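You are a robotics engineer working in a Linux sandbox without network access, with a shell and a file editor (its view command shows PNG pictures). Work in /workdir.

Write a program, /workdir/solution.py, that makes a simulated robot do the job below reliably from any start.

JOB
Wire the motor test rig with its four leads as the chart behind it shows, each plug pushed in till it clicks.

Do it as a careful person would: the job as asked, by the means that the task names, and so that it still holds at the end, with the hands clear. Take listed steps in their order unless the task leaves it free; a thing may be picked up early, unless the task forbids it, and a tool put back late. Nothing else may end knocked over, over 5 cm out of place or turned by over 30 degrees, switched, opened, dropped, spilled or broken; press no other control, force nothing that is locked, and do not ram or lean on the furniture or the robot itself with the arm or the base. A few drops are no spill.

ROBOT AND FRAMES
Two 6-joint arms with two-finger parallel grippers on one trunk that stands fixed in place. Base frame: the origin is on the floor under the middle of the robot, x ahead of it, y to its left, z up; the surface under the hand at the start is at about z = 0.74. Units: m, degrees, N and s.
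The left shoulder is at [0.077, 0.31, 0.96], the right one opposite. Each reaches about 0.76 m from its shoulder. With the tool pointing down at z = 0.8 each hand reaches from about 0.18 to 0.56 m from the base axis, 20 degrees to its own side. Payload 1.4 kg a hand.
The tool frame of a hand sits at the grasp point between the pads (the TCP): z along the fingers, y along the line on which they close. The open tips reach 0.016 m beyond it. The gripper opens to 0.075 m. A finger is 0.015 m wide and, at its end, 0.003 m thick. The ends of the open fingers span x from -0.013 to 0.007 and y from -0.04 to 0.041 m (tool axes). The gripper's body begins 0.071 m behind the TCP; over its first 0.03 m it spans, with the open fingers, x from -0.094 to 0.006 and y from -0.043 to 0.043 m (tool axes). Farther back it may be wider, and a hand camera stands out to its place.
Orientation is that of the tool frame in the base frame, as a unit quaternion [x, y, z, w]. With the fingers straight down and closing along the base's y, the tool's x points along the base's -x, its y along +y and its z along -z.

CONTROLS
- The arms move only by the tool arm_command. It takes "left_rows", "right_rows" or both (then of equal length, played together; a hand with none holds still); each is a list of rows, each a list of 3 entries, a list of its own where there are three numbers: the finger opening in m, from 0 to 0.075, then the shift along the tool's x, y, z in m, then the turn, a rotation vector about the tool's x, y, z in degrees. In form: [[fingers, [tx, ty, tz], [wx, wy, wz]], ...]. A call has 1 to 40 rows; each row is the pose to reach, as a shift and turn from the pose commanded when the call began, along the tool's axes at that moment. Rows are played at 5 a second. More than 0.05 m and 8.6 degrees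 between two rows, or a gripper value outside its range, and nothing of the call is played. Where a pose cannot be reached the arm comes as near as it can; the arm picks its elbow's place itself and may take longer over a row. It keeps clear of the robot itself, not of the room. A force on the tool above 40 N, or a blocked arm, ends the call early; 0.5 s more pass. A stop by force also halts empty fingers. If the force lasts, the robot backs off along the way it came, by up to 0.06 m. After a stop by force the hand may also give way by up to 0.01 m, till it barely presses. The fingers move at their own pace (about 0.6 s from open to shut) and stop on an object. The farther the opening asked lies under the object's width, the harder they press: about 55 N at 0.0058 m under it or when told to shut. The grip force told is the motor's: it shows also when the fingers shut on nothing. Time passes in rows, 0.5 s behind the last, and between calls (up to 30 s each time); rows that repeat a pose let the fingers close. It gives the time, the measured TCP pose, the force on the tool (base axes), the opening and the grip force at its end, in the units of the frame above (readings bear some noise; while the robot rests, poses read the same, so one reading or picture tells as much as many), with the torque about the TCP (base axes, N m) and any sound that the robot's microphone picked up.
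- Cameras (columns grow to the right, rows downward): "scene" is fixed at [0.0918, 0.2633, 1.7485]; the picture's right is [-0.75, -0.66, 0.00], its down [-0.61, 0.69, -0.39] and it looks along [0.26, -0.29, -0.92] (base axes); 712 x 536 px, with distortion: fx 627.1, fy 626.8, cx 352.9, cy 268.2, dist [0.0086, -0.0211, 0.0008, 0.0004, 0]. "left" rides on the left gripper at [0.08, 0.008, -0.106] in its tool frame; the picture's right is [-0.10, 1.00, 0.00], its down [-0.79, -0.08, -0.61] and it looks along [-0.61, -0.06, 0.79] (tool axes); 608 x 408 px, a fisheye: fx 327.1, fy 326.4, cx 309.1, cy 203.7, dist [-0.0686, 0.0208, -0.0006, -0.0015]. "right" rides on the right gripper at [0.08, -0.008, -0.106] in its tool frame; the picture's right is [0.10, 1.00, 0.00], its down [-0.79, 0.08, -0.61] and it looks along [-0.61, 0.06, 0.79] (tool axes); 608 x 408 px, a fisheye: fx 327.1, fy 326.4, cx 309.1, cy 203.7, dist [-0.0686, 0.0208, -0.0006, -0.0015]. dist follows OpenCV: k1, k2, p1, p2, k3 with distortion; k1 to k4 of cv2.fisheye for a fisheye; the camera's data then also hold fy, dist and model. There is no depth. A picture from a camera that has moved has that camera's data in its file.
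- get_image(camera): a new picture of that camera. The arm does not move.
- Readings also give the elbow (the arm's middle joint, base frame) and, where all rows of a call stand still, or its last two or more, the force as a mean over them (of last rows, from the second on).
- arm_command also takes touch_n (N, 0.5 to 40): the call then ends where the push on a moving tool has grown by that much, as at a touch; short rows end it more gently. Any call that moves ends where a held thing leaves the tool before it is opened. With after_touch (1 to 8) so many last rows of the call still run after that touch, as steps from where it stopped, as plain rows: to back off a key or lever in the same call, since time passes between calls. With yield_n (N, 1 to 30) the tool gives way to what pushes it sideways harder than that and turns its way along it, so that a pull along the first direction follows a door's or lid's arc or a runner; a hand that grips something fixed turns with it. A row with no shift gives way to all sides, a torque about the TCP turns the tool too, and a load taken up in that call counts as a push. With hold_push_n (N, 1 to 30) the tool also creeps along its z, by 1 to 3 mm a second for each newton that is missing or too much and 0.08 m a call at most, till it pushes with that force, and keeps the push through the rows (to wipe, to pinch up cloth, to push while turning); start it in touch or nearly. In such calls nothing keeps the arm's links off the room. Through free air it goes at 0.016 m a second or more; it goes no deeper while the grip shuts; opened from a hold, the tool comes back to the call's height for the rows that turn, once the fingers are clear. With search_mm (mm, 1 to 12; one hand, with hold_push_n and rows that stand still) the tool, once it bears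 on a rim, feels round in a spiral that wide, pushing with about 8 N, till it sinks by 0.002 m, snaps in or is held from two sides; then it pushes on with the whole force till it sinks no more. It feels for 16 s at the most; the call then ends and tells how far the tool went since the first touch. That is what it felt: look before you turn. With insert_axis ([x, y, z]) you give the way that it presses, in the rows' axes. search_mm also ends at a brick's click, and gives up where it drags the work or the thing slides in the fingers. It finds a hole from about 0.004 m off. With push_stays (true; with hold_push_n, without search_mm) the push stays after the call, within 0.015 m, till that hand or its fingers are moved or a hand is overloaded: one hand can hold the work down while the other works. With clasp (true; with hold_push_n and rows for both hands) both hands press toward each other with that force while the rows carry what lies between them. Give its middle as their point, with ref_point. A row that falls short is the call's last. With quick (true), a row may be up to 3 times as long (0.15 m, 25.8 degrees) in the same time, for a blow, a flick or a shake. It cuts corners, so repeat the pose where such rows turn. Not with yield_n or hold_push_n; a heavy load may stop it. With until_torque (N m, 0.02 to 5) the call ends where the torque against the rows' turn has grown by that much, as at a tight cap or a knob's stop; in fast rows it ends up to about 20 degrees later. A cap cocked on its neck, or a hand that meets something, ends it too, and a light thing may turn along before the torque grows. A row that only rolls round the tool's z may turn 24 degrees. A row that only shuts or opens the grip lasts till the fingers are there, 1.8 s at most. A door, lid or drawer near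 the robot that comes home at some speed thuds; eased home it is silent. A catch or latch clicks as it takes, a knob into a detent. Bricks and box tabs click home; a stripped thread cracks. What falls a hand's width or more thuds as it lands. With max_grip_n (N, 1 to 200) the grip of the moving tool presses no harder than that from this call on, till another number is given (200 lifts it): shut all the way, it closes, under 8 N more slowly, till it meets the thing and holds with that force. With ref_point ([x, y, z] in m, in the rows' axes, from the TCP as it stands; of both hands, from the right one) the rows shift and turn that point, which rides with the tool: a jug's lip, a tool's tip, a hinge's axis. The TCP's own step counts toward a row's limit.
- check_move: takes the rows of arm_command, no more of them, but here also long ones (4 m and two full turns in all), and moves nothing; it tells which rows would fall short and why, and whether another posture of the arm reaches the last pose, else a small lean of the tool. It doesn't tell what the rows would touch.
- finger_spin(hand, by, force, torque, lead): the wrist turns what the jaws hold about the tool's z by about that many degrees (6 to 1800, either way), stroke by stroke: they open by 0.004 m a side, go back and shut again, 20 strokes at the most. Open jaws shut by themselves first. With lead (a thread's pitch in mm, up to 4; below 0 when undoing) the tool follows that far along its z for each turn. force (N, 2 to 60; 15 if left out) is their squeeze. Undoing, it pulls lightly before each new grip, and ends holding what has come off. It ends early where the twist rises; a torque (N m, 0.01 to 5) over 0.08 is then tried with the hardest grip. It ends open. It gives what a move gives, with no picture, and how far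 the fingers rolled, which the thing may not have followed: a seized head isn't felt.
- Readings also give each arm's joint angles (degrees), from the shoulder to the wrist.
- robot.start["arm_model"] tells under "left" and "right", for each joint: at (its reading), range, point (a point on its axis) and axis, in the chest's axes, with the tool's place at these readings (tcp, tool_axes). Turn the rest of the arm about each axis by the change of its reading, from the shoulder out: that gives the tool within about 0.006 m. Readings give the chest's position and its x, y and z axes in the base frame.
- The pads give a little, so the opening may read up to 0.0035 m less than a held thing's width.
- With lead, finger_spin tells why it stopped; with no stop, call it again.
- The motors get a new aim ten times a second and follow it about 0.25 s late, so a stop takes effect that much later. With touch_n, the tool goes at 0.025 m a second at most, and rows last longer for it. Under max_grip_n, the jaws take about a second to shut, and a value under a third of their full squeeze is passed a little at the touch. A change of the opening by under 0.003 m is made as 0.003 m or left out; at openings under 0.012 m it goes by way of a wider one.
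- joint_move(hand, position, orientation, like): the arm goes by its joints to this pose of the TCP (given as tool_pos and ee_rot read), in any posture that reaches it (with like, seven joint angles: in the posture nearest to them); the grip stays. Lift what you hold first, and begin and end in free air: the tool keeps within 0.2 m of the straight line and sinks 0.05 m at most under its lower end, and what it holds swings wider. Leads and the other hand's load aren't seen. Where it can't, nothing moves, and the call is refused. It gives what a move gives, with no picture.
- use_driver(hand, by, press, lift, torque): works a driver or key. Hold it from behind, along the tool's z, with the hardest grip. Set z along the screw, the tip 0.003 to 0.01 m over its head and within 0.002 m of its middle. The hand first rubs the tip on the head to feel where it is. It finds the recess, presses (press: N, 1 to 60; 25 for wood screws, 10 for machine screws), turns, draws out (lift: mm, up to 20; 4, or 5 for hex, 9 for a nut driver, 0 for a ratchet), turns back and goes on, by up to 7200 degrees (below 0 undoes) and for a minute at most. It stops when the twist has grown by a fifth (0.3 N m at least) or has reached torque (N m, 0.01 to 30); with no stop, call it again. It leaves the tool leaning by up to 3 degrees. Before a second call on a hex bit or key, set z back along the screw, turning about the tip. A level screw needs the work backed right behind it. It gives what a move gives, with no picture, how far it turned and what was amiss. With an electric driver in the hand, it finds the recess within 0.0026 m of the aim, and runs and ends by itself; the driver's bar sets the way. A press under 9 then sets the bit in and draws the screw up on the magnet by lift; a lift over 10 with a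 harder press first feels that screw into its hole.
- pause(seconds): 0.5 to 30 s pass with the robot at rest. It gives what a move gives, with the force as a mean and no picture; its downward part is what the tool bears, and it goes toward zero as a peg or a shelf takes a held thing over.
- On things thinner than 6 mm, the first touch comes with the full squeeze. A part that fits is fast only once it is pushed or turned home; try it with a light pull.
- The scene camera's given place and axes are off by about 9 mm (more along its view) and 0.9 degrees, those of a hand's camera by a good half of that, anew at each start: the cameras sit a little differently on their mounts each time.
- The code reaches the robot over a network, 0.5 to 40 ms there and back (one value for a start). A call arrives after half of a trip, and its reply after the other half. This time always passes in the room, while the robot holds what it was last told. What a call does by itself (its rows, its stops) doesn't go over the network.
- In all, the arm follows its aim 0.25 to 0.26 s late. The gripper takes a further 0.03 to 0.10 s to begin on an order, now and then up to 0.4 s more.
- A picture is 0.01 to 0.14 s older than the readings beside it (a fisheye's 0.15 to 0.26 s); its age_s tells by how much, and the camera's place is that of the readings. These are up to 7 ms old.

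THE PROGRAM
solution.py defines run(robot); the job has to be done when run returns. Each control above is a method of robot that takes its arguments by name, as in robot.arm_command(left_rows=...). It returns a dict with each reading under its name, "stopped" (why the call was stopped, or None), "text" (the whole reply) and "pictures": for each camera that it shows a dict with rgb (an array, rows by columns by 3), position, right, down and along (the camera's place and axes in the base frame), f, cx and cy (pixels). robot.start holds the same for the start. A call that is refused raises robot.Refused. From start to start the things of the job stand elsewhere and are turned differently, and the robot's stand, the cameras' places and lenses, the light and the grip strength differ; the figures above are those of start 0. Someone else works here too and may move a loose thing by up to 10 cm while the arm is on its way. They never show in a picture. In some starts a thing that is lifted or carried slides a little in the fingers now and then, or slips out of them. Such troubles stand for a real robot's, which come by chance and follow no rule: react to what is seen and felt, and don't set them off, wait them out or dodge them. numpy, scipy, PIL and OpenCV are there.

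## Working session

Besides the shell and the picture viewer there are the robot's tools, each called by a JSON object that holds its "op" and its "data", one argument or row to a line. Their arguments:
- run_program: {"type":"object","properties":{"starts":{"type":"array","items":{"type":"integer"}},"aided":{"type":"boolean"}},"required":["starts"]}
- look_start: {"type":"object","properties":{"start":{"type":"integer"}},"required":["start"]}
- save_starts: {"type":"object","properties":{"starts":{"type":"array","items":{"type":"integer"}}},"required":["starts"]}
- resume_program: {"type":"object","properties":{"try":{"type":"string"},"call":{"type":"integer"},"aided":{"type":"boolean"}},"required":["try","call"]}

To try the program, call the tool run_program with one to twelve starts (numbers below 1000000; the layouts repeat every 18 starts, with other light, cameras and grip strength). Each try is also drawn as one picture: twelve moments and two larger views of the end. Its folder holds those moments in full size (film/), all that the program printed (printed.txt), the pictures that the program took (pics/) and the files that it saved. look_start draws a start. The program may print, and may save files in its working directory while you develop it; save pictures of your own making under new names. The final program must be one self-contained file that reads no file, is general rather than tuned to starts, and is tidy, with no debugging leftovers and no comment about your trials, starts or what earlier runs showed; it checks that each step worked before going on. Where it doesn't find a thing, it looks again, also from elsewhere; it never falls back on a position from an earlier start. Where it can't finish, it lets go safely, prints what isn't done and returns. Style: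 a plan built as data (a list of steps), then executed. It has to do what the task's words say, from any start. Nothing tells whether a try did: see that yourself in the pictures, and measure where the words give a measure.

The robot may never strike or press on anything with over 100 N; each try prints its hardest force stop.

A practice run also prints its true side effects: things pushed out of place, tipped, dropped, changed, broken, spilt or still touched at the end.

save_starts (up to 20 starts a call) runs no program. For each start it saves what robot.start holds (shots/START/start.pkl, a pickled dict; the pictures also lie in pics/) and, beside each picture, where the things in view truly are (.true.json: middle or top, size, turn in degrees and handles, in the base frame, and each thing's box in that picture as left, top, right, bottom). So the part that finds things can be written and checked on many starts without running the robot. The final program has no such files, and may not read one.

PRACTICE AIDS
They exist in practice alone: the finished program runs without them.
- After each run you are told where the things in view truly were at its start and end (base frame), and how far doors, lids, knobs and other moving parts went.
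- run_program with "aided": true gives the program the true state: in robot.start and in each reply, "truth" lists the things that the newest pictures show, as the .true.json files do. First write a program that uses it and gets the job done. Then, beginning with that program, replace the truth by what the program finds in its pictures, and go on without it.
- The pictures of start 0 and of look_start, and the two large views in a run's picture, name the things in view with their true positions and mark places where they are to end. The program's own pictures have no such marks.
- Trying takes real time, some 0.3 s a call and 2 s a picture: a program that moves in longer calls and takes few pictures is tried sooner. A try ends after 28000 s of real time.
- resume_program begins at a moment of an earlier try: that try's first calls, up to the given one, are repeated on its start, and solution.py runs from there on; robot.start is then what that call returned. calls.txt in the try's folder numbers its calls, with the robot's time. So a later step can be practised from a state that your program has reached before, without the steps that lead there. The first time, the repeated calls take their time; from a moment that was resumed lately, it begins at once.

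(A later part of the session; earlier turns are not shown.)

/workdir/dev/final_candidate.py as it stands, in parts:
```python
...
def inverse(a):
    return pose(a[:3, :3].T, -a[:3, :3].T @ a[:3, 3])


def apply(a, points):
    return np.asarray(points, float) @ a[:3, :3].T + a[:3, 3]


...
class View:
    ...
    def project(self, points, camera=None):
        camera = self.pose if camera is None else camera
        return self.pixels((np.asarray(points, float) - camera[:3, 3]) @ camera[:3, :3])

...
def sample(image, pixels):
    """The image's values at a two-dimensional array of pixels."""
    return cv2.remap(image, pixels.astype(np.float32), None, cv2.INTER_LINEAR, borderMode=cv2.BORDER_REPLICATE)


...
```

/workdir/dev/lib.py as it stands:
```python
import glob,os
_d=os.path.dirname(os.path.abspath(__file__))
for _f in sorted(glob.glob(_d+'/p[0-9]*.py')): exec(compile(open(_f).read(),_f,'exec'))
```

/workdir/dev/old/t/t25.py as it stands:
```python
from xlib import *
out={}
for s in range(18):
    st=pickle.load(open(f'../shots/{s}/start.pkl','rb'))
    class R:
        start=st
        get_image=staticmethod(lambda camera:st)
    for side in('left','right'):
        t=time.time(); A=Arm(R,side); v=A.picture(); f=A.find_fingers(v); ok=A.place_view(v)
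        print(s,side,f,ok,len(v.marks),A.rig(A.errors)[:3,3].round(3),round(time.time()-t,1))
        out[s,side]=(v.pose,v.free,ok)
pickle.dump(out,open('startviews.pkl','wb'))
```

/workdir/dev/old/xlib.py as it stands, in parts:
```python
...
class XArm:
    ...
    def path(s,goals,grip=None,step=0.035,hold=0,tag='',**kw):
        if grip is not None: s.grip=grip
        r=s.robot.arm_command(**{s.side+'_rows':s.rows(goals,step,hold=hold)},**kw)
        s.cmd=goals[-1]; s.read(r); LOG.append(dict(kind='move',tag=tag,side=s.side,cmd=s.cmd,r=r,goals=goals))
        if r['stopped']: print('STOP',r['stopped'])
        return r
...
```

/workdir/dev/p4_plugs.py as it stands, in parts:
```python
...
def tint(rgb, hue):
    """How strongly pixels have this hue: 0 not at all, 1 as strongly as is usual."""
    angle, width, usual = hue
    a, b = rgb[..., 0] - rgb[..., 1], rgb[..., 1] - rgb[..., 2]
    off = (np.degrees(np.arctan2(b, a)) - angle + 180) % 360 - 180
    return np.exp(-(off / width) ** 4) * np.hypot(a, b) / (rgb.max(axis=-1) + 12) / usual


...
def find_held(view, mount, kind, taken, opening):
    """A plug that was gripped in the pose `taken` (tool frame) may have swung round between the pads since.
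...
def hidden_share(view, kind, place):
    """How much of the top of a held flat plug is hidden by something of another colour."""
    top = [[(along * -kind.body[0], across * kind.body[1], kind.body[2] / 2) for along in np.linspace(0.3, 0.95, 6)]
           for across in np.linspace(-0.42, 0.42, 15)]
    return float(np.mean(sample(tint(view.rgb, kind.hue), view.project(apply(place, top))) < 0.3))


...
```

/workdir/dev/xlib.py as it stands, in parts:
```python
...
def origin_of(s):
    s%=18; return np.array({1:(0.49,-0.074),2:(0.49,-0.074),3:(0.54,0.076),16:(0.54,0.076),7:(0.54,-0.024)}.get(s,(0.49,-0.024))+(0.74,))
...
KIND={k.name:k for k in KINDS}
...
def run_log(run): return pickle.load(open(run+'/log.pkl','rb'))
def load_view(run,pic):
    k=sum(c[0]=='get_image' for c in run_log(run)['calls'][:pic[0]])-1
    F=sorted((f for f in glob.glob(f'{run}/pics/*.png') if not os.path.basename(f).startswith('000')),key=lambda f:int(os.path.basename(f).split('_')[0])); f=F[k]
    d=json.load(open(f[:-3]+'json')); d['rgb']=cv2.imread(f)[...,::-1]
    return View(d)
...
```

```bash
cd /workdir/dev; cat p8_grasps.py; cat xlib.py brief.sh show.py
```

```text
# ---------------------------------------------------------------- choosing how to take a plug

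@dataclass(frozen=True)
class Hold:
    """A way to take a lying plug: the hand's lean, its place along the plug, and whether it faces the cord.

    Fingers that come down turned by `skew` turn the plug with them as they shut.
    """
    pitch: float
    along: float
    price: float
    backward: bool = False
    skew: float = 0.0

    @property
    def on_body(self):
        return self.along > -0.03

    def width(self, kind):
        return kind.body[1] if self.on_body else 0.008

    def tool(self, kind, place, aside=0.0):
        """The tool at a plug in this place: upright, and with its fingertips no lower than the plug's underside."""
        lean, dip = np.radians(self.pitch), np.clip(np.degrees(-place[2, 0]), -5, 10)
        middle = apply(place, (self.along, 0, 0))
        middle[2] = max(middle[2] - kind.body[2] / 2, -0.0008)
        height = 0.0014 + FINGER[0][0] * np.cos(lean) + FINGER_BACK * np.sin(lean)
        return (pose(turn("yz", (dip, heading_of(place))), middle)
                @ hand_pose((0, aside, height), self.pitch, 180 * self.backward + self.skew))


PLUGGING_HOLDS = [Hold(38, -0.0238, 0.0), Hold(44, -0.0245, 0.05), Hold(32, -0.0228, 0.08),
                  Hold(38, -0.0238, 0.3, skew=13), Hold(38, -0.0238, 0.3, skew=-13)]
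CARRYING_HOLDS = [Hold(25, -0.020, 0.0), Hold(0, -0.015, 0.02), Hold(0, -0.013, 0.06, True),
                  Hold(25, -0.044, 0.15), Hold(0, -0.043, 0.15), Hold(0, -0.038, 0.2, True),
                  Hold(25, -0.07, 0.6), Hold(25, -0.1, 0.9)]
# How much wider than the plug the fingers open, and how far off its middle they come down.
STRADDLES = [(0.020, 0), (0.013, 0), (0.008, 0), (0.014, 0.0035), (0.014, -0.0035)]
NEARLY_SHUT = 0.004
HANGING_REACH = 0.2
CAMERA_HOUSING = ((0.062, 0.108), (-0.026, 0.026), (-0.135, -0.092))
# Where a springy cord lets a plug lie still beside the lead's other end: how far aside, how far behind, turned how far away.
RESTING = [(0.14, 0.075, 43), (0.155, 0.087, 50), (0.17, 0.098, 56), (0.185, 0.11, 62), (0.2, 0.12, 68)]
BRUSH, DETOUR, CROSSING, RETRY, HOPELESS = 0.15, 0.9, 1.0, 0.4, 3.5


@dataclass
class Grasp:
    plug: Plug
    arm: Arm
    hold: Hold
    aside: float
    opening: float
    cost: float
    target: np.ndarray = None  # where the plug is to be laid down; None if it goes straight into its socket
    entry: float = None  # how far to the left the fingers come down shut, to brush a cord aside; None if there is no need
    in_loop: bool = False  # whether the plug lies inside the loop of a finished lead
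    entangled: bool = False  # whether its cord crosses that of another loose lead

    def tool(self, place):
        return self.hold.tool(self.plug.kind, place, self.aside)


@lru_cache(None)
def hand_points(opening, whole=True):
    """Points along the edges of the fingers and, for the whole hand, of their rail and the camera; in tool axes."""
    parts = gripper(opening) + [block(*CAMERA_HOUSING)] if whole else gripper(opening)[:-1]
    return np.concatenate([np.linspace(a, b, 7) for part in parts for a, b in part.ends])


def risk(clearance):
    return np.exp(-clearance / 0.002)


class Surroundings:
    """How much room there is round one plug: to other plugs, to cords that lie or hang, and to all that stands higher."""

    def __init__(self, table, plug):
        self.kind, nothing = plug.kind, [np.zeros(GRID.shape[:2], bool)]
        others = [other.footprint() for other in table.plugs if other is not plug and other.pose is not None]
        self.plugs = clearances(np.any(others + nothing, axis=0))
        self.cords = clearances(np.any([table.cords[other.kind] for other in table.plugs] + nothing, axis=0))
        self.strands = np.array([SOCKETS[socket] for socket, other in table.seated.items() if other is not plug])
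        self.loops = [(SOCKETS[a], SOCKETS[b]) for a, b in product(table.seated, repeat=2)
                      if SOCKETS[a] < SOCKETS[b] and table.seated[a].lead == table.seated[b].lead]
        self.boxes = np.array(FIXTURES + [((-length, 0), (y - half, y + half), (0, SOCKET_HEIGHT + 0.006))
                                          for y in self.strands for length, half in ((0.03, 0.011), (0.042, 0.004))])

    def headroom(self, points):
        return np.maximum(self.boxes[..., 0] - points[:, None], points[:, None] - self.boxes[..., 1]).max(-1).min()

    def strand_room(self, points):
        """How near the lower ones of these points come to the cords that hang straight out from the filled sockets."""
        low = points[(points[:, 2] < SOCKET_HEIGHT + 0.004) & (points[:, 0] > -HANGING_REACH)]
        return np.abs(low[:, 1, None] - self.strands).min(initial=0.1)

    def in_loop(self, place):
        return any(right < apply(place, (-0.02, 0, 0))[1] < left for right, left in self.loops)

    def needs_brush(self, tool, opening):
        fingers = np.concatenate([hand_points(round(opening * part, 4), False) for part in (1, 0.5, 0)])
        return self.strand_room(apply(tool, fingers)) < 0.008

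    def grasp_risk(self, place, hold, extra, aside):
        """The risk of fingers that come down like this hitting something, or of a cord getting between them."""
        tool = hold.tool(self.kind, place, aside)
        points = apply(tool, hand_points(round(hold.width(self.kind) + extra, 4)))
        low = points[points[:, 2] < tool[2, 3] - 0.005]
        local = apply(inverse(place), low)
        inside = 0.006 if hold.on_body else 0.009
        swept = [apply(place, local * (1, part, 1))[np.abs(local[:, 1] * part) > inside] for part in (1, 0.75, 0.5)]
        cords = self.cords[cells(np.concatenate(swept))].min(initial=1.0)
        play = extra / 2 - abs(aside) - 0.012 * abs(np.sin(np.radians(hold.skew)))
        return (risk(play) + risk(self.plugs[cells(low)].min()) + 0.4 * risk(cords)
                + 2 * risk(self.headroom(points) - 0.001) + BRUSH * risk(self.strand_room(points)))

    def best_straddle(self, place, hold):
        cost, extra, aside = min((self.grasp_risk(place, hold, *straddle), *straddle) for straddle in STRADDLES)
        return cost + hold.price, hold.width(self.kind) + extra, aside

    def best_entry(self, grasp):
        """Where shut fingers can come down between the hanging cords; None if no such cord is in the open fingers' way."""
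        tool = grasp.tool(grasp.plug.pose)

        def cost(aside):
            points = apply(shifted(tool, y=aside, z=0.013), hand_points(NEARLY_SHUT, False))
            outside = not self.strands.min() < tool[1, 3] + aside < self.strands.max()
            return 4 * abs(aside) + np.exp(-self.strand_room(points) / 0.012) + 0.35 * outside + 2 * risk(self.headroom(points))

        return min(np.arange(-0.06, 0.061, 0.004), key=cost) if self.needs_brush(tool, grasp.opening) else None

    def crowding(self, place):
        patch = np.array([(x, y, 0) for x in np.arange(-0.036, 0.013, 0.004) for y in np.arange(-0.02, 0.021, 0.004)])
        index = cells(apply(place, patch))
        return risk(self.plugs[index].min()) + risk(self.cords[index]).mean() ** 0.5


def plugging_grasps(arms, around, plug, place, socket):
    """The ways to take a plug that lies at `place` such that the same arm can put it into the socket."""
    for hold in PLUGGING_HOLDS:
        cost, opening, aside = around.best_straddle(place, hold)
        for arm in arms:
            strains = [arm.strain(hold.tool(plug.kind, place)),
                       arm.strain(replace(hold, skew=0).tool(plug.kind, socket_pose(socket)))]
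            if max(strains) < 1:
                yield Grasp(plug, arm, hold, aside, opening, cost + sum(strains))


def resting_places(plug, other_end):
    """Poses on the table in which a plug stays when it is let go, and what speaks against each."""
    level = pose(turn("z", heading_of(other_end.pose)), other_end.pose[:3, 3] * (1, 1, 0))
    natural = np.sign(apply(inverse(level), plug.pose[:3, 3])[1])
    for (aside, behind, away), side, slack in product(RESTING, (1, -1), (0, -0.015, 0.015)):
        place = level @ pose(turn("z", side * away), (slack - behind, side * aside, plug.kind.body[2] / 2))
        if -0.26 < place[0, 3] < -0.05 and abs(place[1, 3]) < 0.26:
            yield place, CROSSING * (side != natural) + 5 * abs(slack)


def handy_spots(arms, around, plug, other_end, socket):
    """Places to lay a plug so that it can be taken for its socket, each with its cost; the best first."""
    spots = []
    for place, cost in resting_places(plug, other_end):
        onward = min((grasp.cost for grasp in plugging_grasps(arms, around, plug, place, socket)), default=np.inf)
        spots.append((cost + onward + around.crowding(place) + distance(place, plug.pose), place))
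    return sorted(spots, key=lambda spot: spot[0])


def carrying_grasps(arms, around, plug, spots):
    """The ways to take a plug and lay it on the best of these spots that the hand can reach."""
    for hold, arm in product(CARRYING_HOLDS, arms):
        strain = arm.strain(hold.tool(plug.kind, plug.pose))
        if strain < 1:
            cost, opening, aside = around.best_straddle(plug.pose, hold)
            for onward, place in spots:
                if arm.strain(hold.tool(plug.kind, place)) < 0.5:
                    yield Grasp(plug, arm, hold, aside, opening, DETOUR + cost + strain + 0.5 * onward, target=place)
                    break


def choose_grasp(arms, table, plugs, socket, failed):
    """The best way to bring one of these plugs to the socket, or at least nearer to it.

    Of two loose ends the one nearer to the socket leads the way, so that the other trails without the cord looping.
    """
    def price(grasp):
        other_end = table.other_end(grasp.plug)
        behind = other_end in table.plugs and (
            abs(grasp.plug.pose[1, 3] - SOCKETS[socket]) > abs(other_end.pose[1, 3] - SOCKETS[socket]) + 0.02)
        return grasp.cost + CROSSING * behind + RETRY * sum(
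            (plug is grasp.plug) * (1 + (hold == grasp.hold)) / 2 for plug, hold in failed
            if (hold in PLUGGING_HOLDS) == (grasp.target is None))

    rooms = {plug: Surroundings(table, plug) for plug in plugs}
    grasps = [grasp for plug in plugs for grasp in plugging_grasps(arms, rooms[plug], plug, plug.pose, socket)]
    if min(map(price, grasps), default=np.inf) > DETOUR:
        for plug, around in rooms.items():
            grasps += carrying_grasps(arms, around, plug, handy_spots(arms, around, plug, table.other_end(plug), socket))
    grasp = min((grasp for grasp in grasps if grasp.cost < HOPELESS), key=price, default=None)
    if grasp is not None:
        grasp.entry, grasp.in_loop = rooms[grasp.plug].best_entry(grasp), rooms[grasp.plug].in_loop(grasp.plug.pose)
        grasp.entangled = table.entangled(grasp.plug)
    return grasp


def room_making_move(plugs, middle):
    """The next plug and place that bring the left of these two plugs onto the line y = `middle`, well forward.

    None if it is there already, or far enough away.
    """
    def sleeve(plug):
        return apply(plug.pose, (-0.03, 0, 0)) - (0, middle, 0)

    if len(plugs) < 2:
        return None
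    right, left = sorted(plugs, key=lambda plug: sleeve(plug)[1])
    if abs(sleeve(left)[1]) > 0.08 or abs(sleeve(left)[1]) < 0.008 and sleeve(left)[0] > -0.125:
        return None
    plug, aside = (right, -0.058) if sleeve(right)[1] > -0.047 else (left, 0.0)
    place = pose(turn("z", 0.6 * heading_of(plug.pose)), (np.clip(sleeve(plug)[0], -0.112, -0.1), middle + aside, 0))
    return plug, place @ pose(None, (0.03, 0, plug.kind.body[2] / 2))
from lib import *
import lib, pickle, time, json, glob, os, sys, traceback
np.set_printoptions(linewidth=200,suppress=True)
def dd(a,b):
    d=difference(a,b); return f'{np.degrees(d[:3]).round(1)} {(d[3:]*1000).round(1)}'
def origin_of(s):
    s%=18; return np.array({1:(0.49,-0.074),2:(0.49,-0.074),3:(0.54,0.076),16:(0.54,0.076),7:(0.54,-0.024)}.get(s,(0.49,-0.024))+(0.74,))
def start_truth(s):
    T={}
    for f in glob.glob(f'/workdir/shots/{s}/pics/*.true.json'):
        d=json.load(open(f)); d=d if isinstance(d,list) else d.get('things',d)
        for t in d: T[t['name'],tuple(t['centre'])]=t
    return list(T.values())
def sheet(T,n,name='/workdir/view/a.png'):
    T=list(T)
    while len(T)%n: T.append(T[0]*0)
    cv2.imwrite(name,np.vstack([np.hstack(T[k:k+n]) for k in range(0,len(T),n)]))
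KIND={k.name:k for k in KINDS}
class Logged:
    """Counts calls, keeps the newest reply and picture name."""
    def __init__(s,robot): s.robot=robot; s.start=robot.start; s.Refused=robot.Refused; s.last=robot.start; s.n=0; s.truth=None; s.pic=None; s.calls=[]
    def __getattr__(s,name):
        if name.startswith('__'): raise AttributeError(name)
        def call(**kw):
            r=getattr(s.robot,name)(**kw); s.n+=1
            if 'time' in r: s.last=r
            if r.get('truth'): s.truth=r['truth']
            if name=='get_image': s.pic=(s.n,kw['camera'])
            if r.get('stopped') or r.get('heard'): out(f"   !{s.n} {r.get('stopped') or ''} {r.get('heard') or ''}")
            s.calls.append((name,kw,{k:v for k,v in r.items() if k not in('pictures',)}))
            return r
        return call
LOG=[]; LINES=[]; CTX={}
def out(line): LINES.append(line)
def true_near(kind,place):
    R=CTX['robot']; T=[t for t in R.truth or [] if 'plug' in t['name'] and t['name'].startswith(kind.name)]
    if not T: return ''
    c=apply(place,[(kind.nose[0]-0.036)/2,0,0])+CTX['origin']
    t=min(T,key=lambda t:np.linalg.norm(c-t['centre']))
    return f" T{((c-t['centre'])*1000).round(1)} {(heading_of(place)-t['yaw']-90+180)%360-180:.0f} {t.get('tilt')}"
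def note(tag,**kw):
    R=CTX['robot']; e=dict(tag=tag,n=R.n,pic=R.pic,time=R.last['time']); s=f"{R.n} {tag}"
    for k,v in kw.items():
        if k=='view': e['camera']=v.pose; e['marks']=len(v.marks); s+=f' m{len(v.marks)}'
        elif k=='kind': e[k]=v.name
        elif k=='camera': e[k]=v
        elif k=='table':
            e['plugs']=[(p.kind.name,p.lead,p.pose,p.fresh) for p in v.plugs]; e['cords']={k.name:np.packbits(c) for k,c in v.cords.items()}; e['seated']={a:b.kind.name for a,b in v.seated.items()}
            s+=' '+' '.join(f"{p.lead[:3]}({p.pose[0,3]*1000:.0f},{p.pose[1,3]*1000:.0f},{heading_of(p.pose):.0f})" for p in v.plugs if p.fresh)
        elif k=='grasp':
            if v: s+=f" {v.plug.lead} {v.arm.side} at({v.plug.pose[0,3]*1000:.0f},{v.plug.pose[1,3]*1000:.0f},{heading_of(v.plug.pose):.0f}) H{v.hold.pitch}/{v.hold.along*1000:.0f}{'b'*v.hold.backward} op{v.opening*1000:.0f} as{v.aside*1000:.0f} en{v.entry if v.entry is None else round(v.entry*1000)} c{v.cost:.2f}{' LOOP'*v.in_loop}{' TANGLE'*v.entangled}"+('' if v.target is None else f" to({v.target[0,3]*1000:.0f},{v.target[1,3]*1000:.0f},{heading_of(v.target):.0f})")
        elif isinstance(v,tuple) and len(v)==2 and np.shape(v[0])==(4,4): e[k]=v; s+=f' {k}{dd(*v)}'
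        elif np.shape(v)==(4,4):
            e[k]=v
            if k=='place' and tag in('press','seat'): s+=' '+dd(v,pose(None,(0,min(SOCKETS.values(),key=lambda y:abs(y-v[1,3])),SOCKET_HEIGHT)))
        elif k=='hand': e[k]=v
        elif isinstance(v,np.ndarray): e[k]=v; s+=f' {k}{(v*1000).round(1)}'
        elif isinstance(v,float): e[k]=v; s+=f' {k}={v:.3g}'
        else: e[k]=str(v); s+=f' {k}={v}'
    if 'place' in kw and 'kind' in kw: s+=true_near(kw['kind'],kw['place'])
    LOG.append(e)
    if tag=='lying' and LOG[-2]['tag']=='_fit': s+=f" sh{LOG[-2]['share']:.2f}"
    if tag[0]!='_': out(s)
lib.note=note
def harness(robot,work=None):
    R=Logged(robot); s=int(os.getcwd().split('start')[-1]); CTX.update(robot=R,origin=origin_of(s)); LOG.clear(); LINES.clear(); t0=time.process_time()
    try: (work or lib.run)(R)
    except Exception: out(traceback.format_exc()); print(traceback.format_exc()[-600:])
    finally:
        open('notes.txt','w').write('\n'.join(LINES)+'\n'); pickle.dump(dict(log=LOG,calls=R.calls),open('log.pkl','wb'))
        print(verdict(R,s),f"calls {R.n} t {R.last['time']:.0f} cpu {time.process_time()-t0:.0f} setbacks {sum(e['tag']=='setback' for e in LOG)} dabs {sum(e['tag']=='dab' for e in LOG)} snaps {sum('snap' in e.get('heard','') for e in LOG)}")
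def verdict(R,s):
    T=[t for t in R.truth or [] if 'plug' in t['name']]; o=origin_of(s)
    return 'seen in:%d'%sum(any(np.abs(np.array(t['centre'])-o-(-0.012,y,0.042)).max()<0.0025 for t in T) for y in SOCKETS.values())
@lru_cache(8)
def run_log(run): return pickle.load(open(run+'/log.pkl','rb'))
def load_view(run,pic):
    k=sum(c[0]=='get_image' for c in run_log(run)['calls'][:pic[0]])-1
    F=sorted((f for f in glob.glob(f'{run}/pics/*.png') if not os.path.basename(f).startswith('000')),key=lambda f:int(os.path.basename(f).split('_')[0])); f=F[k]
    d=json.load(open(f[:-3]+'json')); d['rgb']=cv2.imread(f)[...,::-1]
    return View(d)
def rundir(n):
    n=str(n); a,b=(n.split(".")+["*"])[:2]
    return glob.glob(f"/workdir/runs/{int(a):03d}_start{b}")[0]
#!/bin/bash
# brief.sh RUN[.START] : one line per grasp with what followed
for d in /workdir/runs/$(printf %03d ${1%%.*})_start$([[ $1 == *.* ]] && echo ${1##*.} || echo '*'); do echo "== ${d##*/}"
awk '/ grasp /||/ grasp$/{if(l)print l; l=$0; sub(/ grasp/,"",l); sub(/ lead/,"",l); sub(/socket=/,"",l); l=l" |"; next}
/ dab /{l=l"."; next} / press /{l=l ($0~/snap/?"S":"p"); next} / survey /{l=l"o"; next}
/setback/{s=$0; sub(/.*why=/,"",s); l=l" ["$1" "substr(s,1,42)"]"; next} /!.*(pop|thud)/{l=l" "$1 $NF; next} /!.*force/{l=l" "$1"F"; next} /Error|inspect/{l=l" "$0} END{print l}' $d/notes.txt | cut -c1-${2:-200}; done
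# python show.py RUN "[call numbers]" [crop]   : pictures with what was found drawn in
from xlib import *
run=rundir(sys.argv[1]); D=pickle.load(open(run+'/log.pkl','rb')); want=eval(sys.argv[2]); mode=sys.argv[3] if len(sys.argv)>3 else 'full'
T=[]
for n in want:
    e=min([e for e in D['log'] if 'camera' in e],key=lambda e:abs(e['n']-n)); n=e['n']; v=load_view(run,e['pic']); v.pose=e['camera']
    z={'full':1,'big':2,'crop':3,'top':1}[mode]
    im=cv2.resize((255*(v.rgb/230).clip(0,1)**0.8).astype(np.uint8),None,fx=z,fy=z,interpolation=cv2.INTER_CUBIC)
    P=[(KIND[k],p) for k,l,p,f in e.get('plugs',[]) if f]+([(KIND[e['kind']],e['place'])] if 'place' in e else [])
    for kind,p in P:
        pts=plug_edges(v,v.pose,kind,p,None)[0]
        for u in np.rint((v.project(apply(p,pts))+0.5)*z-0.5).astype(int)[::(2 if z<3 else 1)]:
            if 0<=u[0]<im.shape[1] and 0<=u[1]<im.shape[0]: im[u[1],u[0]]=(255,0,255)
    if mode=='crop':
        c=(v.project(apply(P[0][1],[-0.012,0,0]))+0.5)*z; im=cv2.getRectSubPix(im,(330,330),tuple(c))
    if mode=='top':
        xs=np.arange(0.02,-0.31,-0.0008); ys=np.arange(0.3,-0.3,-0.0008); G=np.stack(np.broadcast_arrays(xs[:,None],ys[None],0.004),-1)
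        im=sample(im,v.project(G))
        for k,c in e.get('cords',{}).items():
            m=np.unpackbits(c)[:GRID.shape[0]*GRID.shape[1]].reshape(GRID.shape[:2])[cells(G)]>0
            m&=~(cv2.erode(m.astype(np.uint8),np.ones((3,3)))>0); im[m]={'red':(255,150,150),'blue':(0,255,255),'black':(255,255,255)}[k]
        im=im[::-1,::-1]
    im=np.ascontiguousarray(im[::-1,::-1,::-1]); cv2.putText(im,f"{n} {e['tag']}",(5,18),0,0.6,(255,255,255),2); T.append(im)
sheet(T,{'full':min(3,len(T)),'big':1,'crop':min(5,len(T)),'top':min(2,len(T))}[mode])
```

```bash
cd /workdir/dev; cat t25.py held.py ed.py; ./brief.sh 31 220; ls /workdir/runs | tail -30; df -h /workdir | tail -1
```

```text
# held fits again on logged pictures
from xlib import *
for spec in sys.argv[1:]:
    run=rundir(spec); D=run_log(run); taken=None
    for e in D['log']:
        if e['tag']=='held' and e['share']<0.8:
            v=load_view(run,e['pic']); kind=KIND[e['kind']]; tool=e['place']@inverse(e['held']); taken=inverse(tool)@e['moved'][1]
            t0=time.time(); g,h,s=find_held(v,e['mount'],kind,taken,e['hand'])
            P=tool@h; T=[t for t in D['calls'][e['n']-1][2].get('truth',[]) if t['name'].startswith(kind.name) and 'plug' in t['name']]
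            o=origin_of(int(spec.split('.')[1])); c=apply(P,[(kind.nose[0]-0.036)/2,0,0])+o; t=min(T,key=lambda t:np.linalg.norm(c-t['centre'])) if T else None
            print(spec,e['n'],e['kind'],f"{e['share']:.2f}->{s:.2f} swung {np.degrees(difference(g,taken)[1]):.0f} tilt old {90+np.degrees(np.arcsin(e['place'][2,0])):.0f} new {90+np.degrees(np.arcsin(P[2,0])):.0f} true {t and t['tilt']}",t and ((c-t['centre'])*1000).round(1),f'{time.time()-t0:.1f}s')
# zoomed pictures of held plugs: run:call ...
from xlib import *
T=[]
for a in sys.argv[1:]:
    r,n=a.split(':'); run=rundir(r); D=run_log(run)
    e=min([e for e in D['log'] if 'camera' in e and 'place' in e],key=lambda e:abs(e['n']-int(n))); v=load_view(run,e['pic']); v.pose=e['camera']; k=KIND[e['kind']]; p=e['place']; z=4
    im=cv2.resize((255*(v.rgb/230).clip(0,1)**0.7).astype(np.uint8),None,fx=z,fy=z,interpolation=cv2.INTER_CUBIC)
    pts=plug_edges(v,v.pose,k,p,e.get('hand'))[0]
    for u in np.rint((v.project(apply(p,pts))+0.5)*z-0.5).astype(int): cv2.circle(im,tuple(u),1,(0,255,255),-1)
    c=(v.project(apply(p,[-0.012,0,0]))+0.5)*z; im=np.ascontiguousarray(cv2.getRectSubPix(im,(400,400),tuple(c))[::-1,::-1,::-1]); cv2.putText(im,a,(5,18),0,0.6,(255,255,255),2); T.append(im)
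sheet(T,min(4,len(T)))
def sub(f,a,b,count=1):
    s=open(f).read()
    if s.count(a)<1 or count==1 and s.count(a)!=1: print('FAILED',f,s.count(a),a[:80]); return
    open(f,'w').write(s.replace(a,b))
def between(f,a,b,new):
    s=open(f).read()
    try: i=s.index(a); j=s.index(b,i+1) if b else len(s)
    except ValueError: print('FAILED',f,a[:60],b); return
    open(f,'w').write(s[:i]+new+s[j:])
== 031_start47
oo
8 power right at(-69,-218,-19) H25/-20 op41 as0 enNone c0.98 to(-71,-174,-12) room |oo
28 motor right at(-136,140,-5) H32/-23 op41 as0 enNone c0.82 TANGLE STAND IN | !37F [38 the fingers don't hold the plug as they sh]o
44 motor right at(-117,181,14) H38/-24 op29 as0 enNone c1.07 STAND IN |..pSpo
74 motor right at(-156,-51,66) H32/-23 op41 as0 enNone c0.93 DRIVER MOTOR |.pSpo
101 supply left at(-44,125,-12) H38/-24 op41 as0 enNone c0.21 SUPPLY OUT |.ppSpo
129 supply left at(-63,64,-47) H38/-24 op41 as0 enNone c0.11 METER IN |..pSpo
156 signal left at(-83,-17,15) H38/-24 op32 as0 enNone c0.07 THROTTLE OUT |..pSpo
186 signal right at(-76,-71,-52) H32/-23 op32 as0 enNone c0.18 DRIVER SIGNAL |.pSpo
214 power right at(-70,-172,-8) H32/-23 op41 as0 en0 c0.24 LOOP METER OUT |....p..pSpo
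257 power right at(-101,-187,-64) H32/-23 op41 as0 en0 c0.22 LOOP DRIVER POWER |..pSpoooooo 302 inspect gaps=0.1 0.3 -1.2 0.0 -1.1 -0.6 -0.7 -0.1
== 031_start55
oo
8 power right at(-89,-213,23) H0/-15 op41 as0 enNone c1.00 to(-83,-161,14) room |oo
28 motor right at(-56,181,37) H32/-23 op29 as0 enNone c0.51 TANGLE STAND IN |.pSpo
59 motor right at(-146,-56,72) H32/-23 op41 as0 enNone c0.72 DRIVER MOTOR |.pSpo
86 supply left at(-46,74,-12) H38/-24 op41 as0 enNone c0.18 SUPPLY OUT |....pSpo
119 supply right at(-65,73,-43) H38/-24 op41 as0 enNone c0.06 METER IN |..pSpo
147 signal left at(-52,-79,-15) H38/-24 op32 as0 enNone c0.09 THROTTLE OUT |....pSpo
182 signal left at(-96,-71,-58) H38/-24 op32 as0 enNone c0.24 DRIVER SIGNAL |..pSpo
211 power right at(-79,-163,14) H32/-23 op34 as0 en0 c0.41 LOOP METER OUT |....pSpo
246 power right at(-109,-178,-65) H38/-24 op41 as0 en-12 c0.41 LOOP DRIVER POWER |..pSpoooooo 290 inspect gaps=-0.2 -0.3 0.2 -0.1 -0.7 -0.5 0.0 -0.7
== 031_start57
oooo
14 power right at(-74,-213,-17) H25/-20 op41 as0 enNone c0.96 to(-73,-231,-10) room |o
32 power right at(-57,-156,-3) H25/-20 op41 as0 enNone c0.92 to(-70,-169,-2) room |oo
51 motor left at(-45,142,15) H44/-24 op41 as0 enNone c0.75 STAND IN |.p....p....p..p...p....p....p..p....p....p...p...p...p [199 the plug didn't go into STAND IN]o
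207 motor left at(-75,73,-42) H25/-20 op41 as0 enNone c1.47 TANGLE to(-101,-19,-34) STAND IN | !215Fo
224 motor right at(-99,-23,-35) H38/-24 op34 as0 enNone c0.28 STAND IN |....pSpooooooooo
276 DRIVER MOTOR |ooooooooo
298 DRIVER MOTOR |
298 supply left at(-18,142,-32) H38/-24 op41 as0 enNone c0.17 TANGLE SUPPLY OUT |..pSpo
328 supply left at(-64,87,-37) H32/-23 op41 as0 enNone c0.57 METER IN |.pSpo
354 signal left at(-20,21,-40) H25/-44 op22 as-4 en-28 c2.12 TANGLE to(-173,7,-95) THROTTLE OUT | [372 the fingers don't hold the plug as they sh]o
376 signal left at(-29,23,-38) H32/-23 op26 as-4 en-16 c0.71 TANGLE THROTTLE OUT | [391 something keeps the fingers from getting d]oo
397 signal left at(-22,34,-40) H25/-100 op21 as0 en28 c2.24 TANGLE to(-171,3,-93) THROTTLE OUT | [412 the fingers don't hold the plug as they sh]oo
418 signal left at(-23,32,-39) H25/-70 op21 as0 en52 c2.38 TANGLE to(-171,3,-93) THROTTLE OUT | [434 something keeps the fingers from getting d]oo
440 signal left at(-23,31,-39) H25/-44 op22 as-4 en-32 c2.38 TANGLE to(-171,3,-93) DRIVER SIGNAL | [456 something keeps the fingers from getting d]oo
462 signal left at(-27,45,-45) H25/-70 op28 as0 en32 c2.25 TANGLE to(-171,3,-93) DRIVER SIGNAL | !471pop [473 the fingers don't hold the plug as they sh]oooooo 488 inspect gaps=-0.3 -1.0 1000.0oo
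493 signal left at(-25,45,-46) H38/-24 op32 as0 enNone c1.47 DRIVER SIGNAL | [504 the fingers don't hold the plug as they sh]oo
510 signal left at(-47,14,-63) H44/-24 op32 as0 enNone c1.12 TANGLE DRIVER SIGNAL |..pSpo
538 signal left at(-37,86,19) H38/-24 op32 as0 enNone c0.11 THROTTLE OUT |.pSpo
567 power left at(-70,-167,-3) H38/-24 op41 as0 en8 c0.14 TANGLE METER OUT |.pSpo
599 power left at(-130,-139,-72) H38/-24 op41 as0 enNone c0.19 DRIVER POWER |.pSpoooooo 636 inspect gaps=0.1 -0.4 -0.8 -1.1 -0.1 -0.3ooooooooo
658 DRIVER MOTOR |ooooooooo
680 DRIVER MOTOR |
680 supply left at(-83,60,-44) H32/-23 op41 as0 enNone c0.21 LOOP METER IN |..pSpoooooo 721 inspect gaps=0.1 -0.8 -0.9 -1.3 -0.4 -0.2 -0.4ooooooooo
743 DRIVER MOTOR |ooooooooo
765 DRIVER MOTOR |
== 031_start59
oo
8 power right at(-52,-188,-3) H25/-20 op41 as0 enNone c0.98 to(-70,-227,-2) room |o
25 power right at(-66,-140,7) H25/-20 op41 as0 enNone c1.01 to(-70,-166,4) room |oo
44 motor right at(-67,176,-9) H44/-24 op41 as0 enNone c0.50 STAND IN |..ppSpo
76 motor right at(-114,-58,58) H38/-24 op29 as0 enNone c1.07 DRIVER MOTOR | [89 the plug has swung round in the fingers]o
97 motor right at(-113,-53,62) H32/-23 op35 as4 enNone c0.69 DRIVER MOTOR |.pSpo
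124 supply left at(-103,91,26) H38/-24 op41 as0 enNone c0.13 TANGLE SUPPLY OUT |.pSpo
151 supply left at(-83,64,-51) H32/-23 op41 as0 enNone c0.16 METER IN |...pSpo
180 signal left at(-77,-28,-0) H38/-24 op32 as0 enNone c0.07 THROTTLE OUT |.pSpo
213 signal left at(-87,-68,-56) H38/-24 op32 as0 enNone c0.15 DRIVER SIGNAL |.pSpo
241 power right at(-68,-165,3) H38/-24 op41 as0 en0 c0.26 LOOP METER OUT |....pSpo
277 power left at(-76,-183,-59) H44/-24 op41 as0 en-8 c0.26 LOOP DRIVER POWER | [293 the plug has swung round in the fingers]o
302 power right at(-76,-187,-57) H38/-24 op41 as0 en0 c0.26 LOOP DRIVER POWER | [317 a cord is caught between the fingers]o
325 power right at(-75,-183,-59) H32/-23 op41 as0 en-4 c0.26 LOOP DRIVER POWER |...pSpoooooo 371 inspect gaps=0.8 0.0 -0.3 -0.0 -1.1 -0.7 -0.3 -0.6
== 031_start67
oo
8 power right at(-123,-166,11) H0/-15 op41 as0 enNone c0.98 to(-82,-164,7) room |oo
28 motor right at(-95,111,-9) H38/-24 op41 as0 enNone c0.16 STAND IN |..pSpo
60 motor right at(-122,-58,65) H32/-23 op41 as0 enNone c1.70 DRIVER MOTOR |...p..pSpo
99 supply left at(-49,67,1) H38/-24 op41 as0 enNone c0.14 SUPPLY OUT |..ppSpo
133 supply left at(-70,71,-46) H32/-23 op41 as0 enNone c0.19 METER IN | [143 the left arm was stopped]o
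148 supply left at(-37,83,-32) H38/-24 op41 as0 enNone c0.09 METER IN |.pppppppp.pSpo
193 signal left at(-69,-49,-26) H38/-24 op32 as0 enNone c0.09 THROTTLE OUT |.ppSpo
223 signal left at(-106,-71,-61) H38/-24 op32 as0 enNone c0.17 DRIVER SIGNAL |....pSpo
256 power right at(-81,-164,5) H32/-23 op41 as0 en0 c0.27 LOOP METER OUT |....p..pSpo
298 power right at(-76,-195,-58) H38/-24 op34 as0 en4 c0.19 LOOP DRIVER POWER |..pSpoooooo 341 inspect gaps=0.1 -0.7 -0.6 -0.6 -0.8 -0.8 -0.1 -0.3
== 031_start91
oo
8 power right at(-89,-213,23) H0/-15 op41 as0 enNone c1.00 to(-83,-161,14) room |oo
29 motor right at(-56,182,37) H38/-24 op29 as0 enNone c0.47 TANGLE STAND IN |...ppSpo
64 motor right at(-172,-43,77) H32/-23 op41 as0 enNone c0.98 DRIVER MOTOR |....p....pSpo
109 supply left at(-65,81,25) H38/-24 op34 as0 enNone c0.18 TANGLE SUPPLY OUT | [121 the plug has swung round in the fingers]o
129 supply left at(-53,94,33) H32/-23 op41 as0 enNone c0.15 TANGLE SUPPLY OUT |....ppSpo
165 supply left at(-95,54,-57) H32/-23 op41 as0 enNone c0.14 METER IN |..pSpo
193 signal left at(-54,-78,-8) H38/-24 op32 as0 enNone c0.10 THROTTLE OUT |..pSpo
230 signal left at(-96,-64,-58) H38/-24 op32 as0 enNone c0.21 DRIVER SIGNAL |..pSpo
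258 power right at(-82,-162,15) H32/-23 op34 as0 en0 c0.44 LOOP METER OUT |....p..pSpo
300 power right at(-101,-174,-61) H32/-23 op41 as0 en-12 c0.42 LOOP DRIVER POWER |..pSpoooooo 344 inspect gaps=-0.0 -0.5 -0.6 -0.6 -0.9 -0.4 -0.2 -0.5
027_start18
027_start20
027_start22
027_start26
027_start28
027_start29
027_start30
027_start31
027_start33
027_start34
027_start35
028_start39
028_start40
028_start42
028_start44
028_start48
028_start49
028_start52
029_start54
029_start56
030_start1
030_start19
030_start37
030_start73
031_start47
031_start55
031_start57
031_start59
031_start67
031_start91
/dev/vda        252G  4.7G   77G   6% /
```

```bash
cd /workdir/dev; grep -E "^(8[0-9]|28[5-9]|29[0-4]|31[0-7]) " ../runs/031_start59/notes.txt | grep -E "held|grip|setback" ; grep -E "^(11[5-9]|12[01]) " ../runs/031_start91/notes.txt | grep -E "held|grip|setback"; python held.py 31.59:89 31.59:293 31.59:317 31.91:121 31.57:66 31.57:76 31.57:88 31.57:100
```

```text
86 grip opening=0.02
89 held m10 share=0.955 hidden=0 moved[ -0.7 -14.8   0.5] [1.  0.1 4.4] T[ 1.1  0.5 -1.5] -0 103
89 setback why=the plug has swung round in the fingers
288 grip opening=0.02
290 held m5 share=0.905 hidden=0 moved[0.1 0.9 0.2] [ 0.  -0.   0.4] T[ 1.9 -1.3 -1.5] 0 72
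293 held m9 share=0.795 hidden=0.0111 moved[ 2.  13.7  1.8] [  0.8   0.3 -10. ] T[-1.2  0.4 -1.5] -4 124
293 setback why=the plug has swung round in the fingers
315 grip opening=0.0198
317 held m9 share=0.864 hidden=0.178 moved[-0.5  0.4 -0.3] [-0.1 -0.   0.1] T[ 0.5 -0.4 -1. ] -1 74
317 setback why=a cord is caught between the fingers
117 grip opening=0.0198
121 held m12 share=0.894 hidden=0 moved[9.5 1.6 7.7] [-2.3  0.2 -8.4] T[ 0.   0.3 -0.8] -15 136
121 setback why=the plug has swung round in the fingers
```

View /workdir/view/a.png

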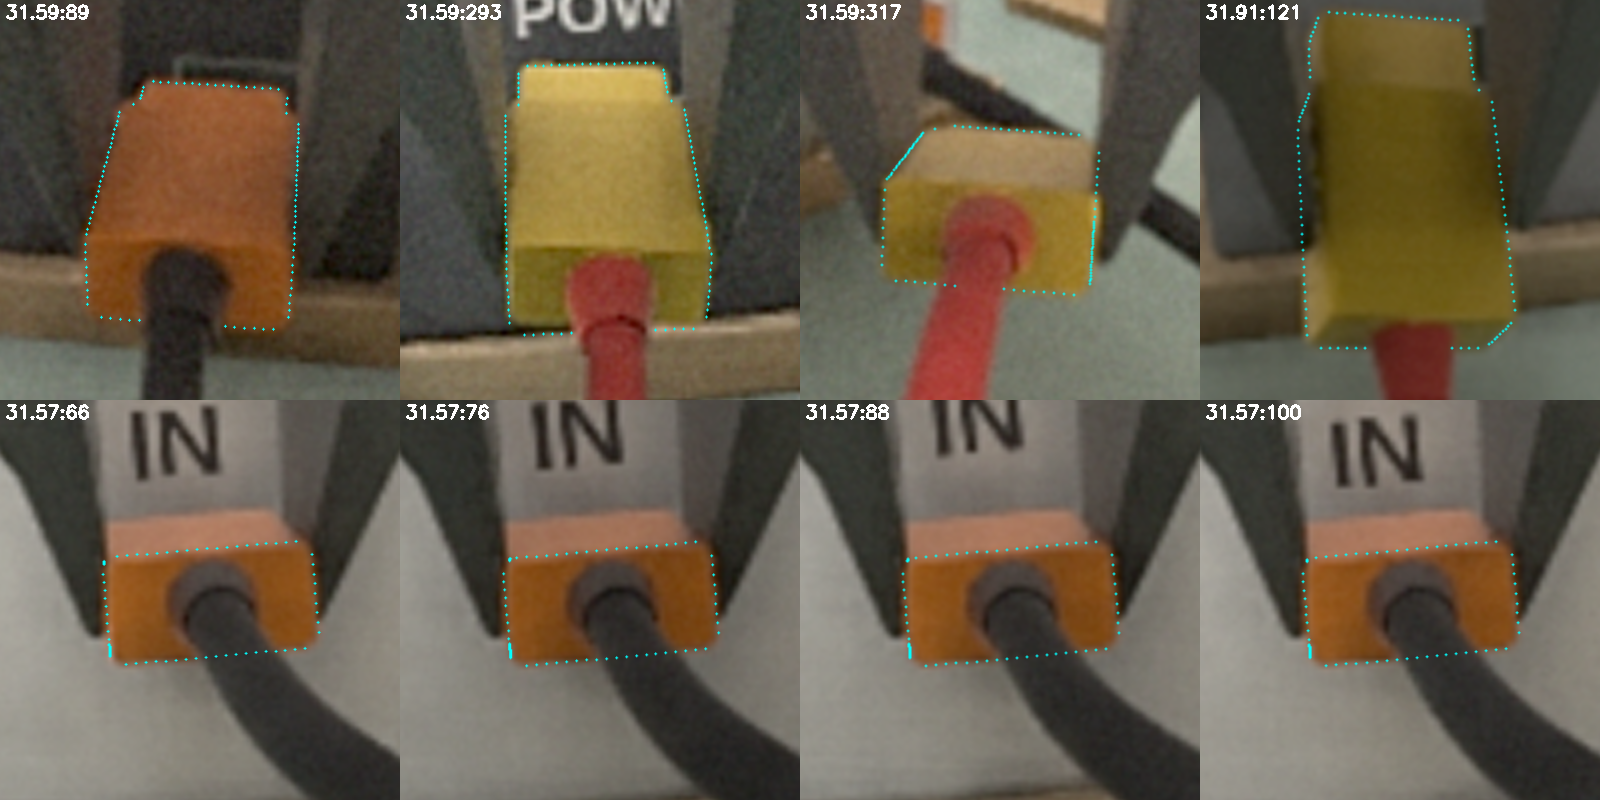

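```bash
cd /workdir/dev; cat > t29.py <<'E'
# colours of top and rear faces of held plugs in all logged pictures
from xlib import *
rows=[]
for run in sorted(glob.glob('/workdir/runs/0[23][0-9]_start*')):
    if not os.path.exists(run+'/log.pkl'): continue
    D=run_log(run); last=-99
    for e in D['log']:
        if e['tag']=='held' and 'held' in e and e['n']>last+15:
            last=e['n']
            try: v=load_view(run,e['pic'])
            except Exception as x: continue
            k=KIND[e['kind']]
            if k.round: continue
            top=[[(a*-k.body[0],c*k.body[1],k.body[2]/2) for a in np.linspace(0.3,0.8,4)] for c in np.linspace(-0.3,0.3,5)]
            rear=[[(-k.body[0],c*k.body[1],a*k.body[2]) for a in (-0.2,0,0.2)] for c in (-0.38,-0.32,0.32,0.38)]
            cols=[np.median(sample(v.rgb,v.project(apply(e['held'],p),e['mount'])).reshape(-1,3),0) for p in (top,rear)]
            rows.append((run.split('/')[-1],e['n'],e['kind'],*cols,np.median(v.rgb.reshape(-1,3),0)))
pickle.dump(rows,open('cols.pkl','wb'))
def hue(c,g):
    c=(c/255)**g; a,b=c[0]-c[1],c[1]-c[2]; return np.degrees(np.arctan2(b,a)),np.hypot(a,b)/c.max()
for kind in ('black','red'):
    R=[r for r in rows if r[2]==kind]; print(kind,len(R))
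    for g in (1,1.5,2.2):
        H=np.array([[hue(r[3],g),hue(r[4],g)] for r in R])
        print(g,'top',np.percentile(H[:,0,0],[0,2,10,50,90,98,100]).round(),'sat',np.percentile(H[:,0,1],[0,2,10,50,90]).round(2),'rear',np.percentile(H[:,1,0],[0,2,10,50,90,98,100]).round(),'diff',np.percentile(H[:,0,0]-H[:,1,0],[0,2,10,50,90,100]).round())
    for r in sorted(R,key=lambda r:tint(r[3],KIND[kind].hue))[:10]: print(r[0],r[1],r[3].round(),r[4].round(),r[5].round(),tint(r[3],KIND[kind].hue).round(2),np.round(hue(r[3],1),2),np.round(hue(r[3],2.2),2),np.round(hue(r[4],2.2),2))
E
python t29.py
```

```text
black 84
1 top [17. 20. 24. 27. 30. 31. 36.] sat [0.3  0.35 0.4  0.46 0.55] rear [-122.   31.   32.   34.   36.   37.   39.] diff [-16. -13. -10.  -8.  -5. 139.]
1.5 top [15. 17. 19. 21. 23. 27. 30.] sat [0.41 0.46 0.52 0.59 0.68] rear [-115.   20.   21.   24.   25.   27.   28.] diff [ -8.  -7.  -5.  -2.   1. 130.]
2.2 top [10. 11. 13. 15. 18. 21. 23.] sat [0.54 0.59 0.65 0.72 0.8 ] rear [-108.   10.   11.   14.   15.   17.   17.] diff [ -2.  -1.  -1.   1.   6. 119.]
022_start5 21 [104.  74.  65.] [95. 47. 17.] [97. 98. 90.] 0.42 [16.98  0.3 ] [12.75  0.54] [13.77  0.81]
022_start11 266 [79. 49. 39.] [12. 21. 35.] [85. 82. 78.] 0.58 [17.56  0.4 ] [11.39  0.67] [-107.69    0.73]
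028_start48 43 [68. 48. 37.] [64. 32.  9.] [94. 98. 84.] 0.68 [26.58  0.34] [19.02  0.58] [15.12  0.8 ]
027_start33 40 [80. 55. 42.] [85. 41. 11.] [93. 98. 85.] 0.74 [27.91  0.36] [19.48  0.6 ] [13.49  0.82]
027_start34 56 [110.  71.  56.] [92. 48. 17.] [110. 113.  98.] 0.74 [21.02  0.38] [14.11  0.64] [15.49  0.79]
028_start39 73 [101.  71.  52.] [88. 40. 10.] [94. 92. 74.] 0.75 [30.72  0.35] [21.68  0.59] [11.86  0.84]
027_start31 24 [85. 57. 44.] [80. 39. 12.] [102. 105.  88.] 0.75 [24.36  0.37] [16.65  0.62] [13.39  0.82]
022_start5 50 [85. 53. 41.] [79. 38. 12.] [ 98. 101.  95.] 0.76 [20.82  0.41] [13.38  0.67] [13.    0.82]
027_start22 21 [60. 40. 28.] [64. 31.  7.] [79. 84. 70.] 0.78 [31.31  0.39] [20.83  0.63] [13.91  0.82]
026_start7 57 [60. 38. 28.] [61. 27.  6.] [79. 81. 66.] 0.79 [26.38  0.4 ] [17.18  0.65] [11.22  0.85]
red 187
1 top [33. 58. 60. 66. 71. 74. 77.] sat [0.31 0.33 0.39 0.47 0.56] rear [32. 42. 66. 71. 76. 78. 86.] diff [-54. -12.  -9.  -5.  -0.  33.]
1.5 top [23. 51. 55. 61. 67. 71. 74.] sat [0.41 0.43 0.48 0.56 0.64] rear [27. 33. 57. 65. 71. 74. 85.] diff [-62. -12.  -8.  -4.   2.  34.]
2.2 top [14. 42. 47. 54. 61. 67. 70.] sat [0.5  0.52 0.57 0.63 0.68] rear [18. 24. 45. 55. 64. 68. 84.] diff [-70. -11.  -7.  -1.   4.  33.]
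026_start17 749 [48. 25.  9.] [58. 56. 23.] [64. 61. 58.] 0.0 [32.61  0.58] [14.4  0.8] [84.04  0.8 ]
031_start59 317 [119.  92.  56.] [99. 71. 14.] [102.  98.  81.] 0.38 [52.56  0.38] [40.38  0.58] [43.04  0.7 ]
026_start5 270 [119. 100.  68.] [103.  83.  28.] [105. 111. 104.] 0.59 [60.33  0.31] [52.11  0.5 ] [56.45  0.68]
028_start42 249 [86. 73. 48.] [69. 56. 14.] [89. 86. 76.] 0.6 [61.22  0.32] [52.74  0.51] [57.51  0.7 ]
027_start26 345 [143. 121.  82.] [129. 100.  25.] [132. 145. 133.] 0.62 [61.35  0.31] [53.23  0.5 ] [51.67  0.69]
031_start59 338 [103.  79.  42.] [117.  84.  18.] [103.  97.  80.] 0.63 [55.94  0.42] [42.29  0.61] [43.09  0.7 ]
027_start31 234 [103.  88.  58.] [50. 41. 10.] [108. 114. 102.] 0.63 [62.06  0.32] [53.74  0.52] [59.33  0.71]
026_start1 621 [115.  92.  55.] [91. 69. 15.] [103. 102.  88.] 0.64 [57.77  0.38] [46.57  0.57] [47.97  0.7 ]
031_start55 259 [82. 70. 46.] [55. 45. 11.] [ 90. 100.  94.] 0.64 [65.45  0.33] [57.79  0.52] [62.13  0.72]
028_start48 239 [78. 68. 43.] [67. 57. 16.] [95. 98. 90.] 0.65 [67.32  0.34] [59.97  0.53] [65.02  0.72]
```

```bash
cd /workdir/dev; cat > t30.py <<'E'
# set of held pictures with the true tilt and centre
from xlib import *
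S=[]
for run in sorted(glob.glob('/workdir/runs/0[23][0-9]_start*')):
    if not os.path.exists(run+'/log.pkl'): continue
    D=run_log(run); last=-99; o=origin_of(int(run.split('start')[-1]))
    for e in D['log']:
        if e['tag']=='held' and 'held' in e and e['n']>last+25 and e['marks']>=5:
            last=e['n']; kind=KIND[e['kind']]
            T=[t for t in D['calls'][e['n']-1][2].get('truth',[]) or [] if t['name'].startswith(kind.name) and 'plug' in t['name']]
            if not T: continue
            c=apply(e['place'],[(kind.nose[0]-0.036)/2,0,0])+o; t=min(T,key=lambda t:np.linalg.norm(c-t['centre']))
            if np.linalg.norm(c-t['centre'])>0.02: continue
            tool=e['place']@inverse(e['held'])
            S.append(dict(run=run,e=e,tool=tool,taken=inverse(tool)@e['moved'][1],t=t,o=o))
pickle.dump(S,open('heldset.pkl','wb')); print(len(S))
E
python t30.py
cat > t31.py <<'E'
from xlib import *
S=pickle.load(open('heldset.pkl','rb')); R=[]; t0=time.time()
sel=eval(sys.argv[1]) if len(sys.argv)>1 else slice(None)
for s in S[sel]:
    e=s['e']; v=load_view(s['run'],e['pic']); kind=KIND[e['kind']]
    g,h,sh=lib.find_held(v,e['mount'],kind,s['taken'],e['hand']); P=s['tool']@h
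    err=(apply(P,[(kind.nose[0]-0.036)/2,0,0])+s['o']-s['t']['centre'])*1000; tilt=90+np.degrees(np.arcsin(P[2,0]))
    tt=s['t'].get('tilt') or 90
    R.append((s['run'].split('/')[-1],e['n'],e['kind'],sh,tilt-tt,*err,lib.hidden_share(type('V',(),dict(rgb=v.rgb,project=lambda s_,p:v.project(p,e['mount'])))(),kind,h) if not kind.round else 0))
pickle.dump(R,open(sys.argv[2] if len(sys.argv)>2 else 'heldres.pkl','wb'))
for k in ('black','red','blue'):
    A=np.array([r[3:] for r in R if r[2]==k]); print(k,len(A),'share',np.percentile(A[:,0],[2,10,50]).round(2),'tilt',np.percentile(A[:,1],[2,10,50,90,98]).round(1),'z',np.percentile(A[:,4],[2,10,50,90,98]).round(1))
for r in R:
    if abs(r[4])>4.5 or abs(r[7]+0.6)>1.6 or r[3]<0.6 or r[8]>0.1: print(r[0],r[1],r[2],np.round(r[3:],2))
print(time.time()-t0)
E
python t31.py "slice(None)" held_old.pkl
```

```text
300
black 80 share [0.78 0.81 0.93] tilt [-9.6 -0.3  0.4  1.   1.7] z [-3.4 -1.8 -1.1 -0.5 -0.2]
red 158 share [0.59 0.79 0.93] tilt [-3.1 -0.2  0.5  1.3  9.4] z [-2.  -1.5 -0.8 -0.3  2. ]
blue 62 share [0.71 0.79 0.9 ] tilt [-12.5  -1.2  -0.4   0.4   1. ] z [-4.8 -1.6 -1.1 -0.6 -0.4]
022_start5 229 red [ 0.43 -2.35 -9.91 -2.06  3.33  0.03]
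022_start6 159 blue [  0.89 -15.45  -0.55  -0.79  -5.55   0.  ]
022_start6 231 red [ 0.88  1.1  -3.99  0.56  1.16  0.  ]
026_start1 137 red [ 0.57 18.78 -3.91 -4.7   4.77  0.01]
026_start1 171 red [ 0.72  8.23 -0.27 -5.21  1.39  0.  ]
026_start1 201 red [ 0.6   9.59 -1.32 -5.53  1.91  0.  ]
026_start1 237 red [ 0.64  9.86 -0.62 -5.52  0.5   0.  ]
026_start1 265 red [ 0.64  9.9  -0.34 -5.69  1.04  0.02]
026_start14 268 red [ 0.75  0.44  0.86 -1.5  -2.45  0.  ]
026_start17 129 red [ 0.52 -4.36  1.34 -0.49  0.71  0.31]
026_start17 175 red [  0.59 -10.33   9.65  -0.07   0.62   0.  ]
026_start5 174 blue [  0.89 -21.05  -1.88   0.3   -6.86   0.  ]
027_start30 192 red [ 0.67 -7.56 -0.77  0.08  1.97  0.01]
027_start31 264 red [  0.89   0.77   2.18 -13.09  -2.43   0.  ]
027_start34 442 red [ 0.79 -1.99 -5.59  5.55  3.46  0.02]
031_start57 63 black [  0.87 -10.62  -0.4    0.16  -3.09   0.  ]
031_start57 95 black [ 0.9  -9.55 -2.73 -0.77 -3.23  0.  ]
031_start57 125 black [ 0.93 -9.57 -2.31 -0.5  -3.05  0.  ]
031_start57 157 black [ 0.87 -9.49 -1.06 -0.49 -3.7   0.  ]
031_start57 189 black [ 0.9  -9.58 -1.07  0.17 -3.66  0.  ]
031_start59 317 red [ 0.86  0.4   0.47 -0.36 -0.97  0.18]
86.71659803390503
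```

```bash
cd /workdir/dev; python held.py 22.6:159 26.5:174 27.30:192 27.31:264 27.34:442 22.6:231 26.1:171 26.17:175
```

```text
(no output)
```

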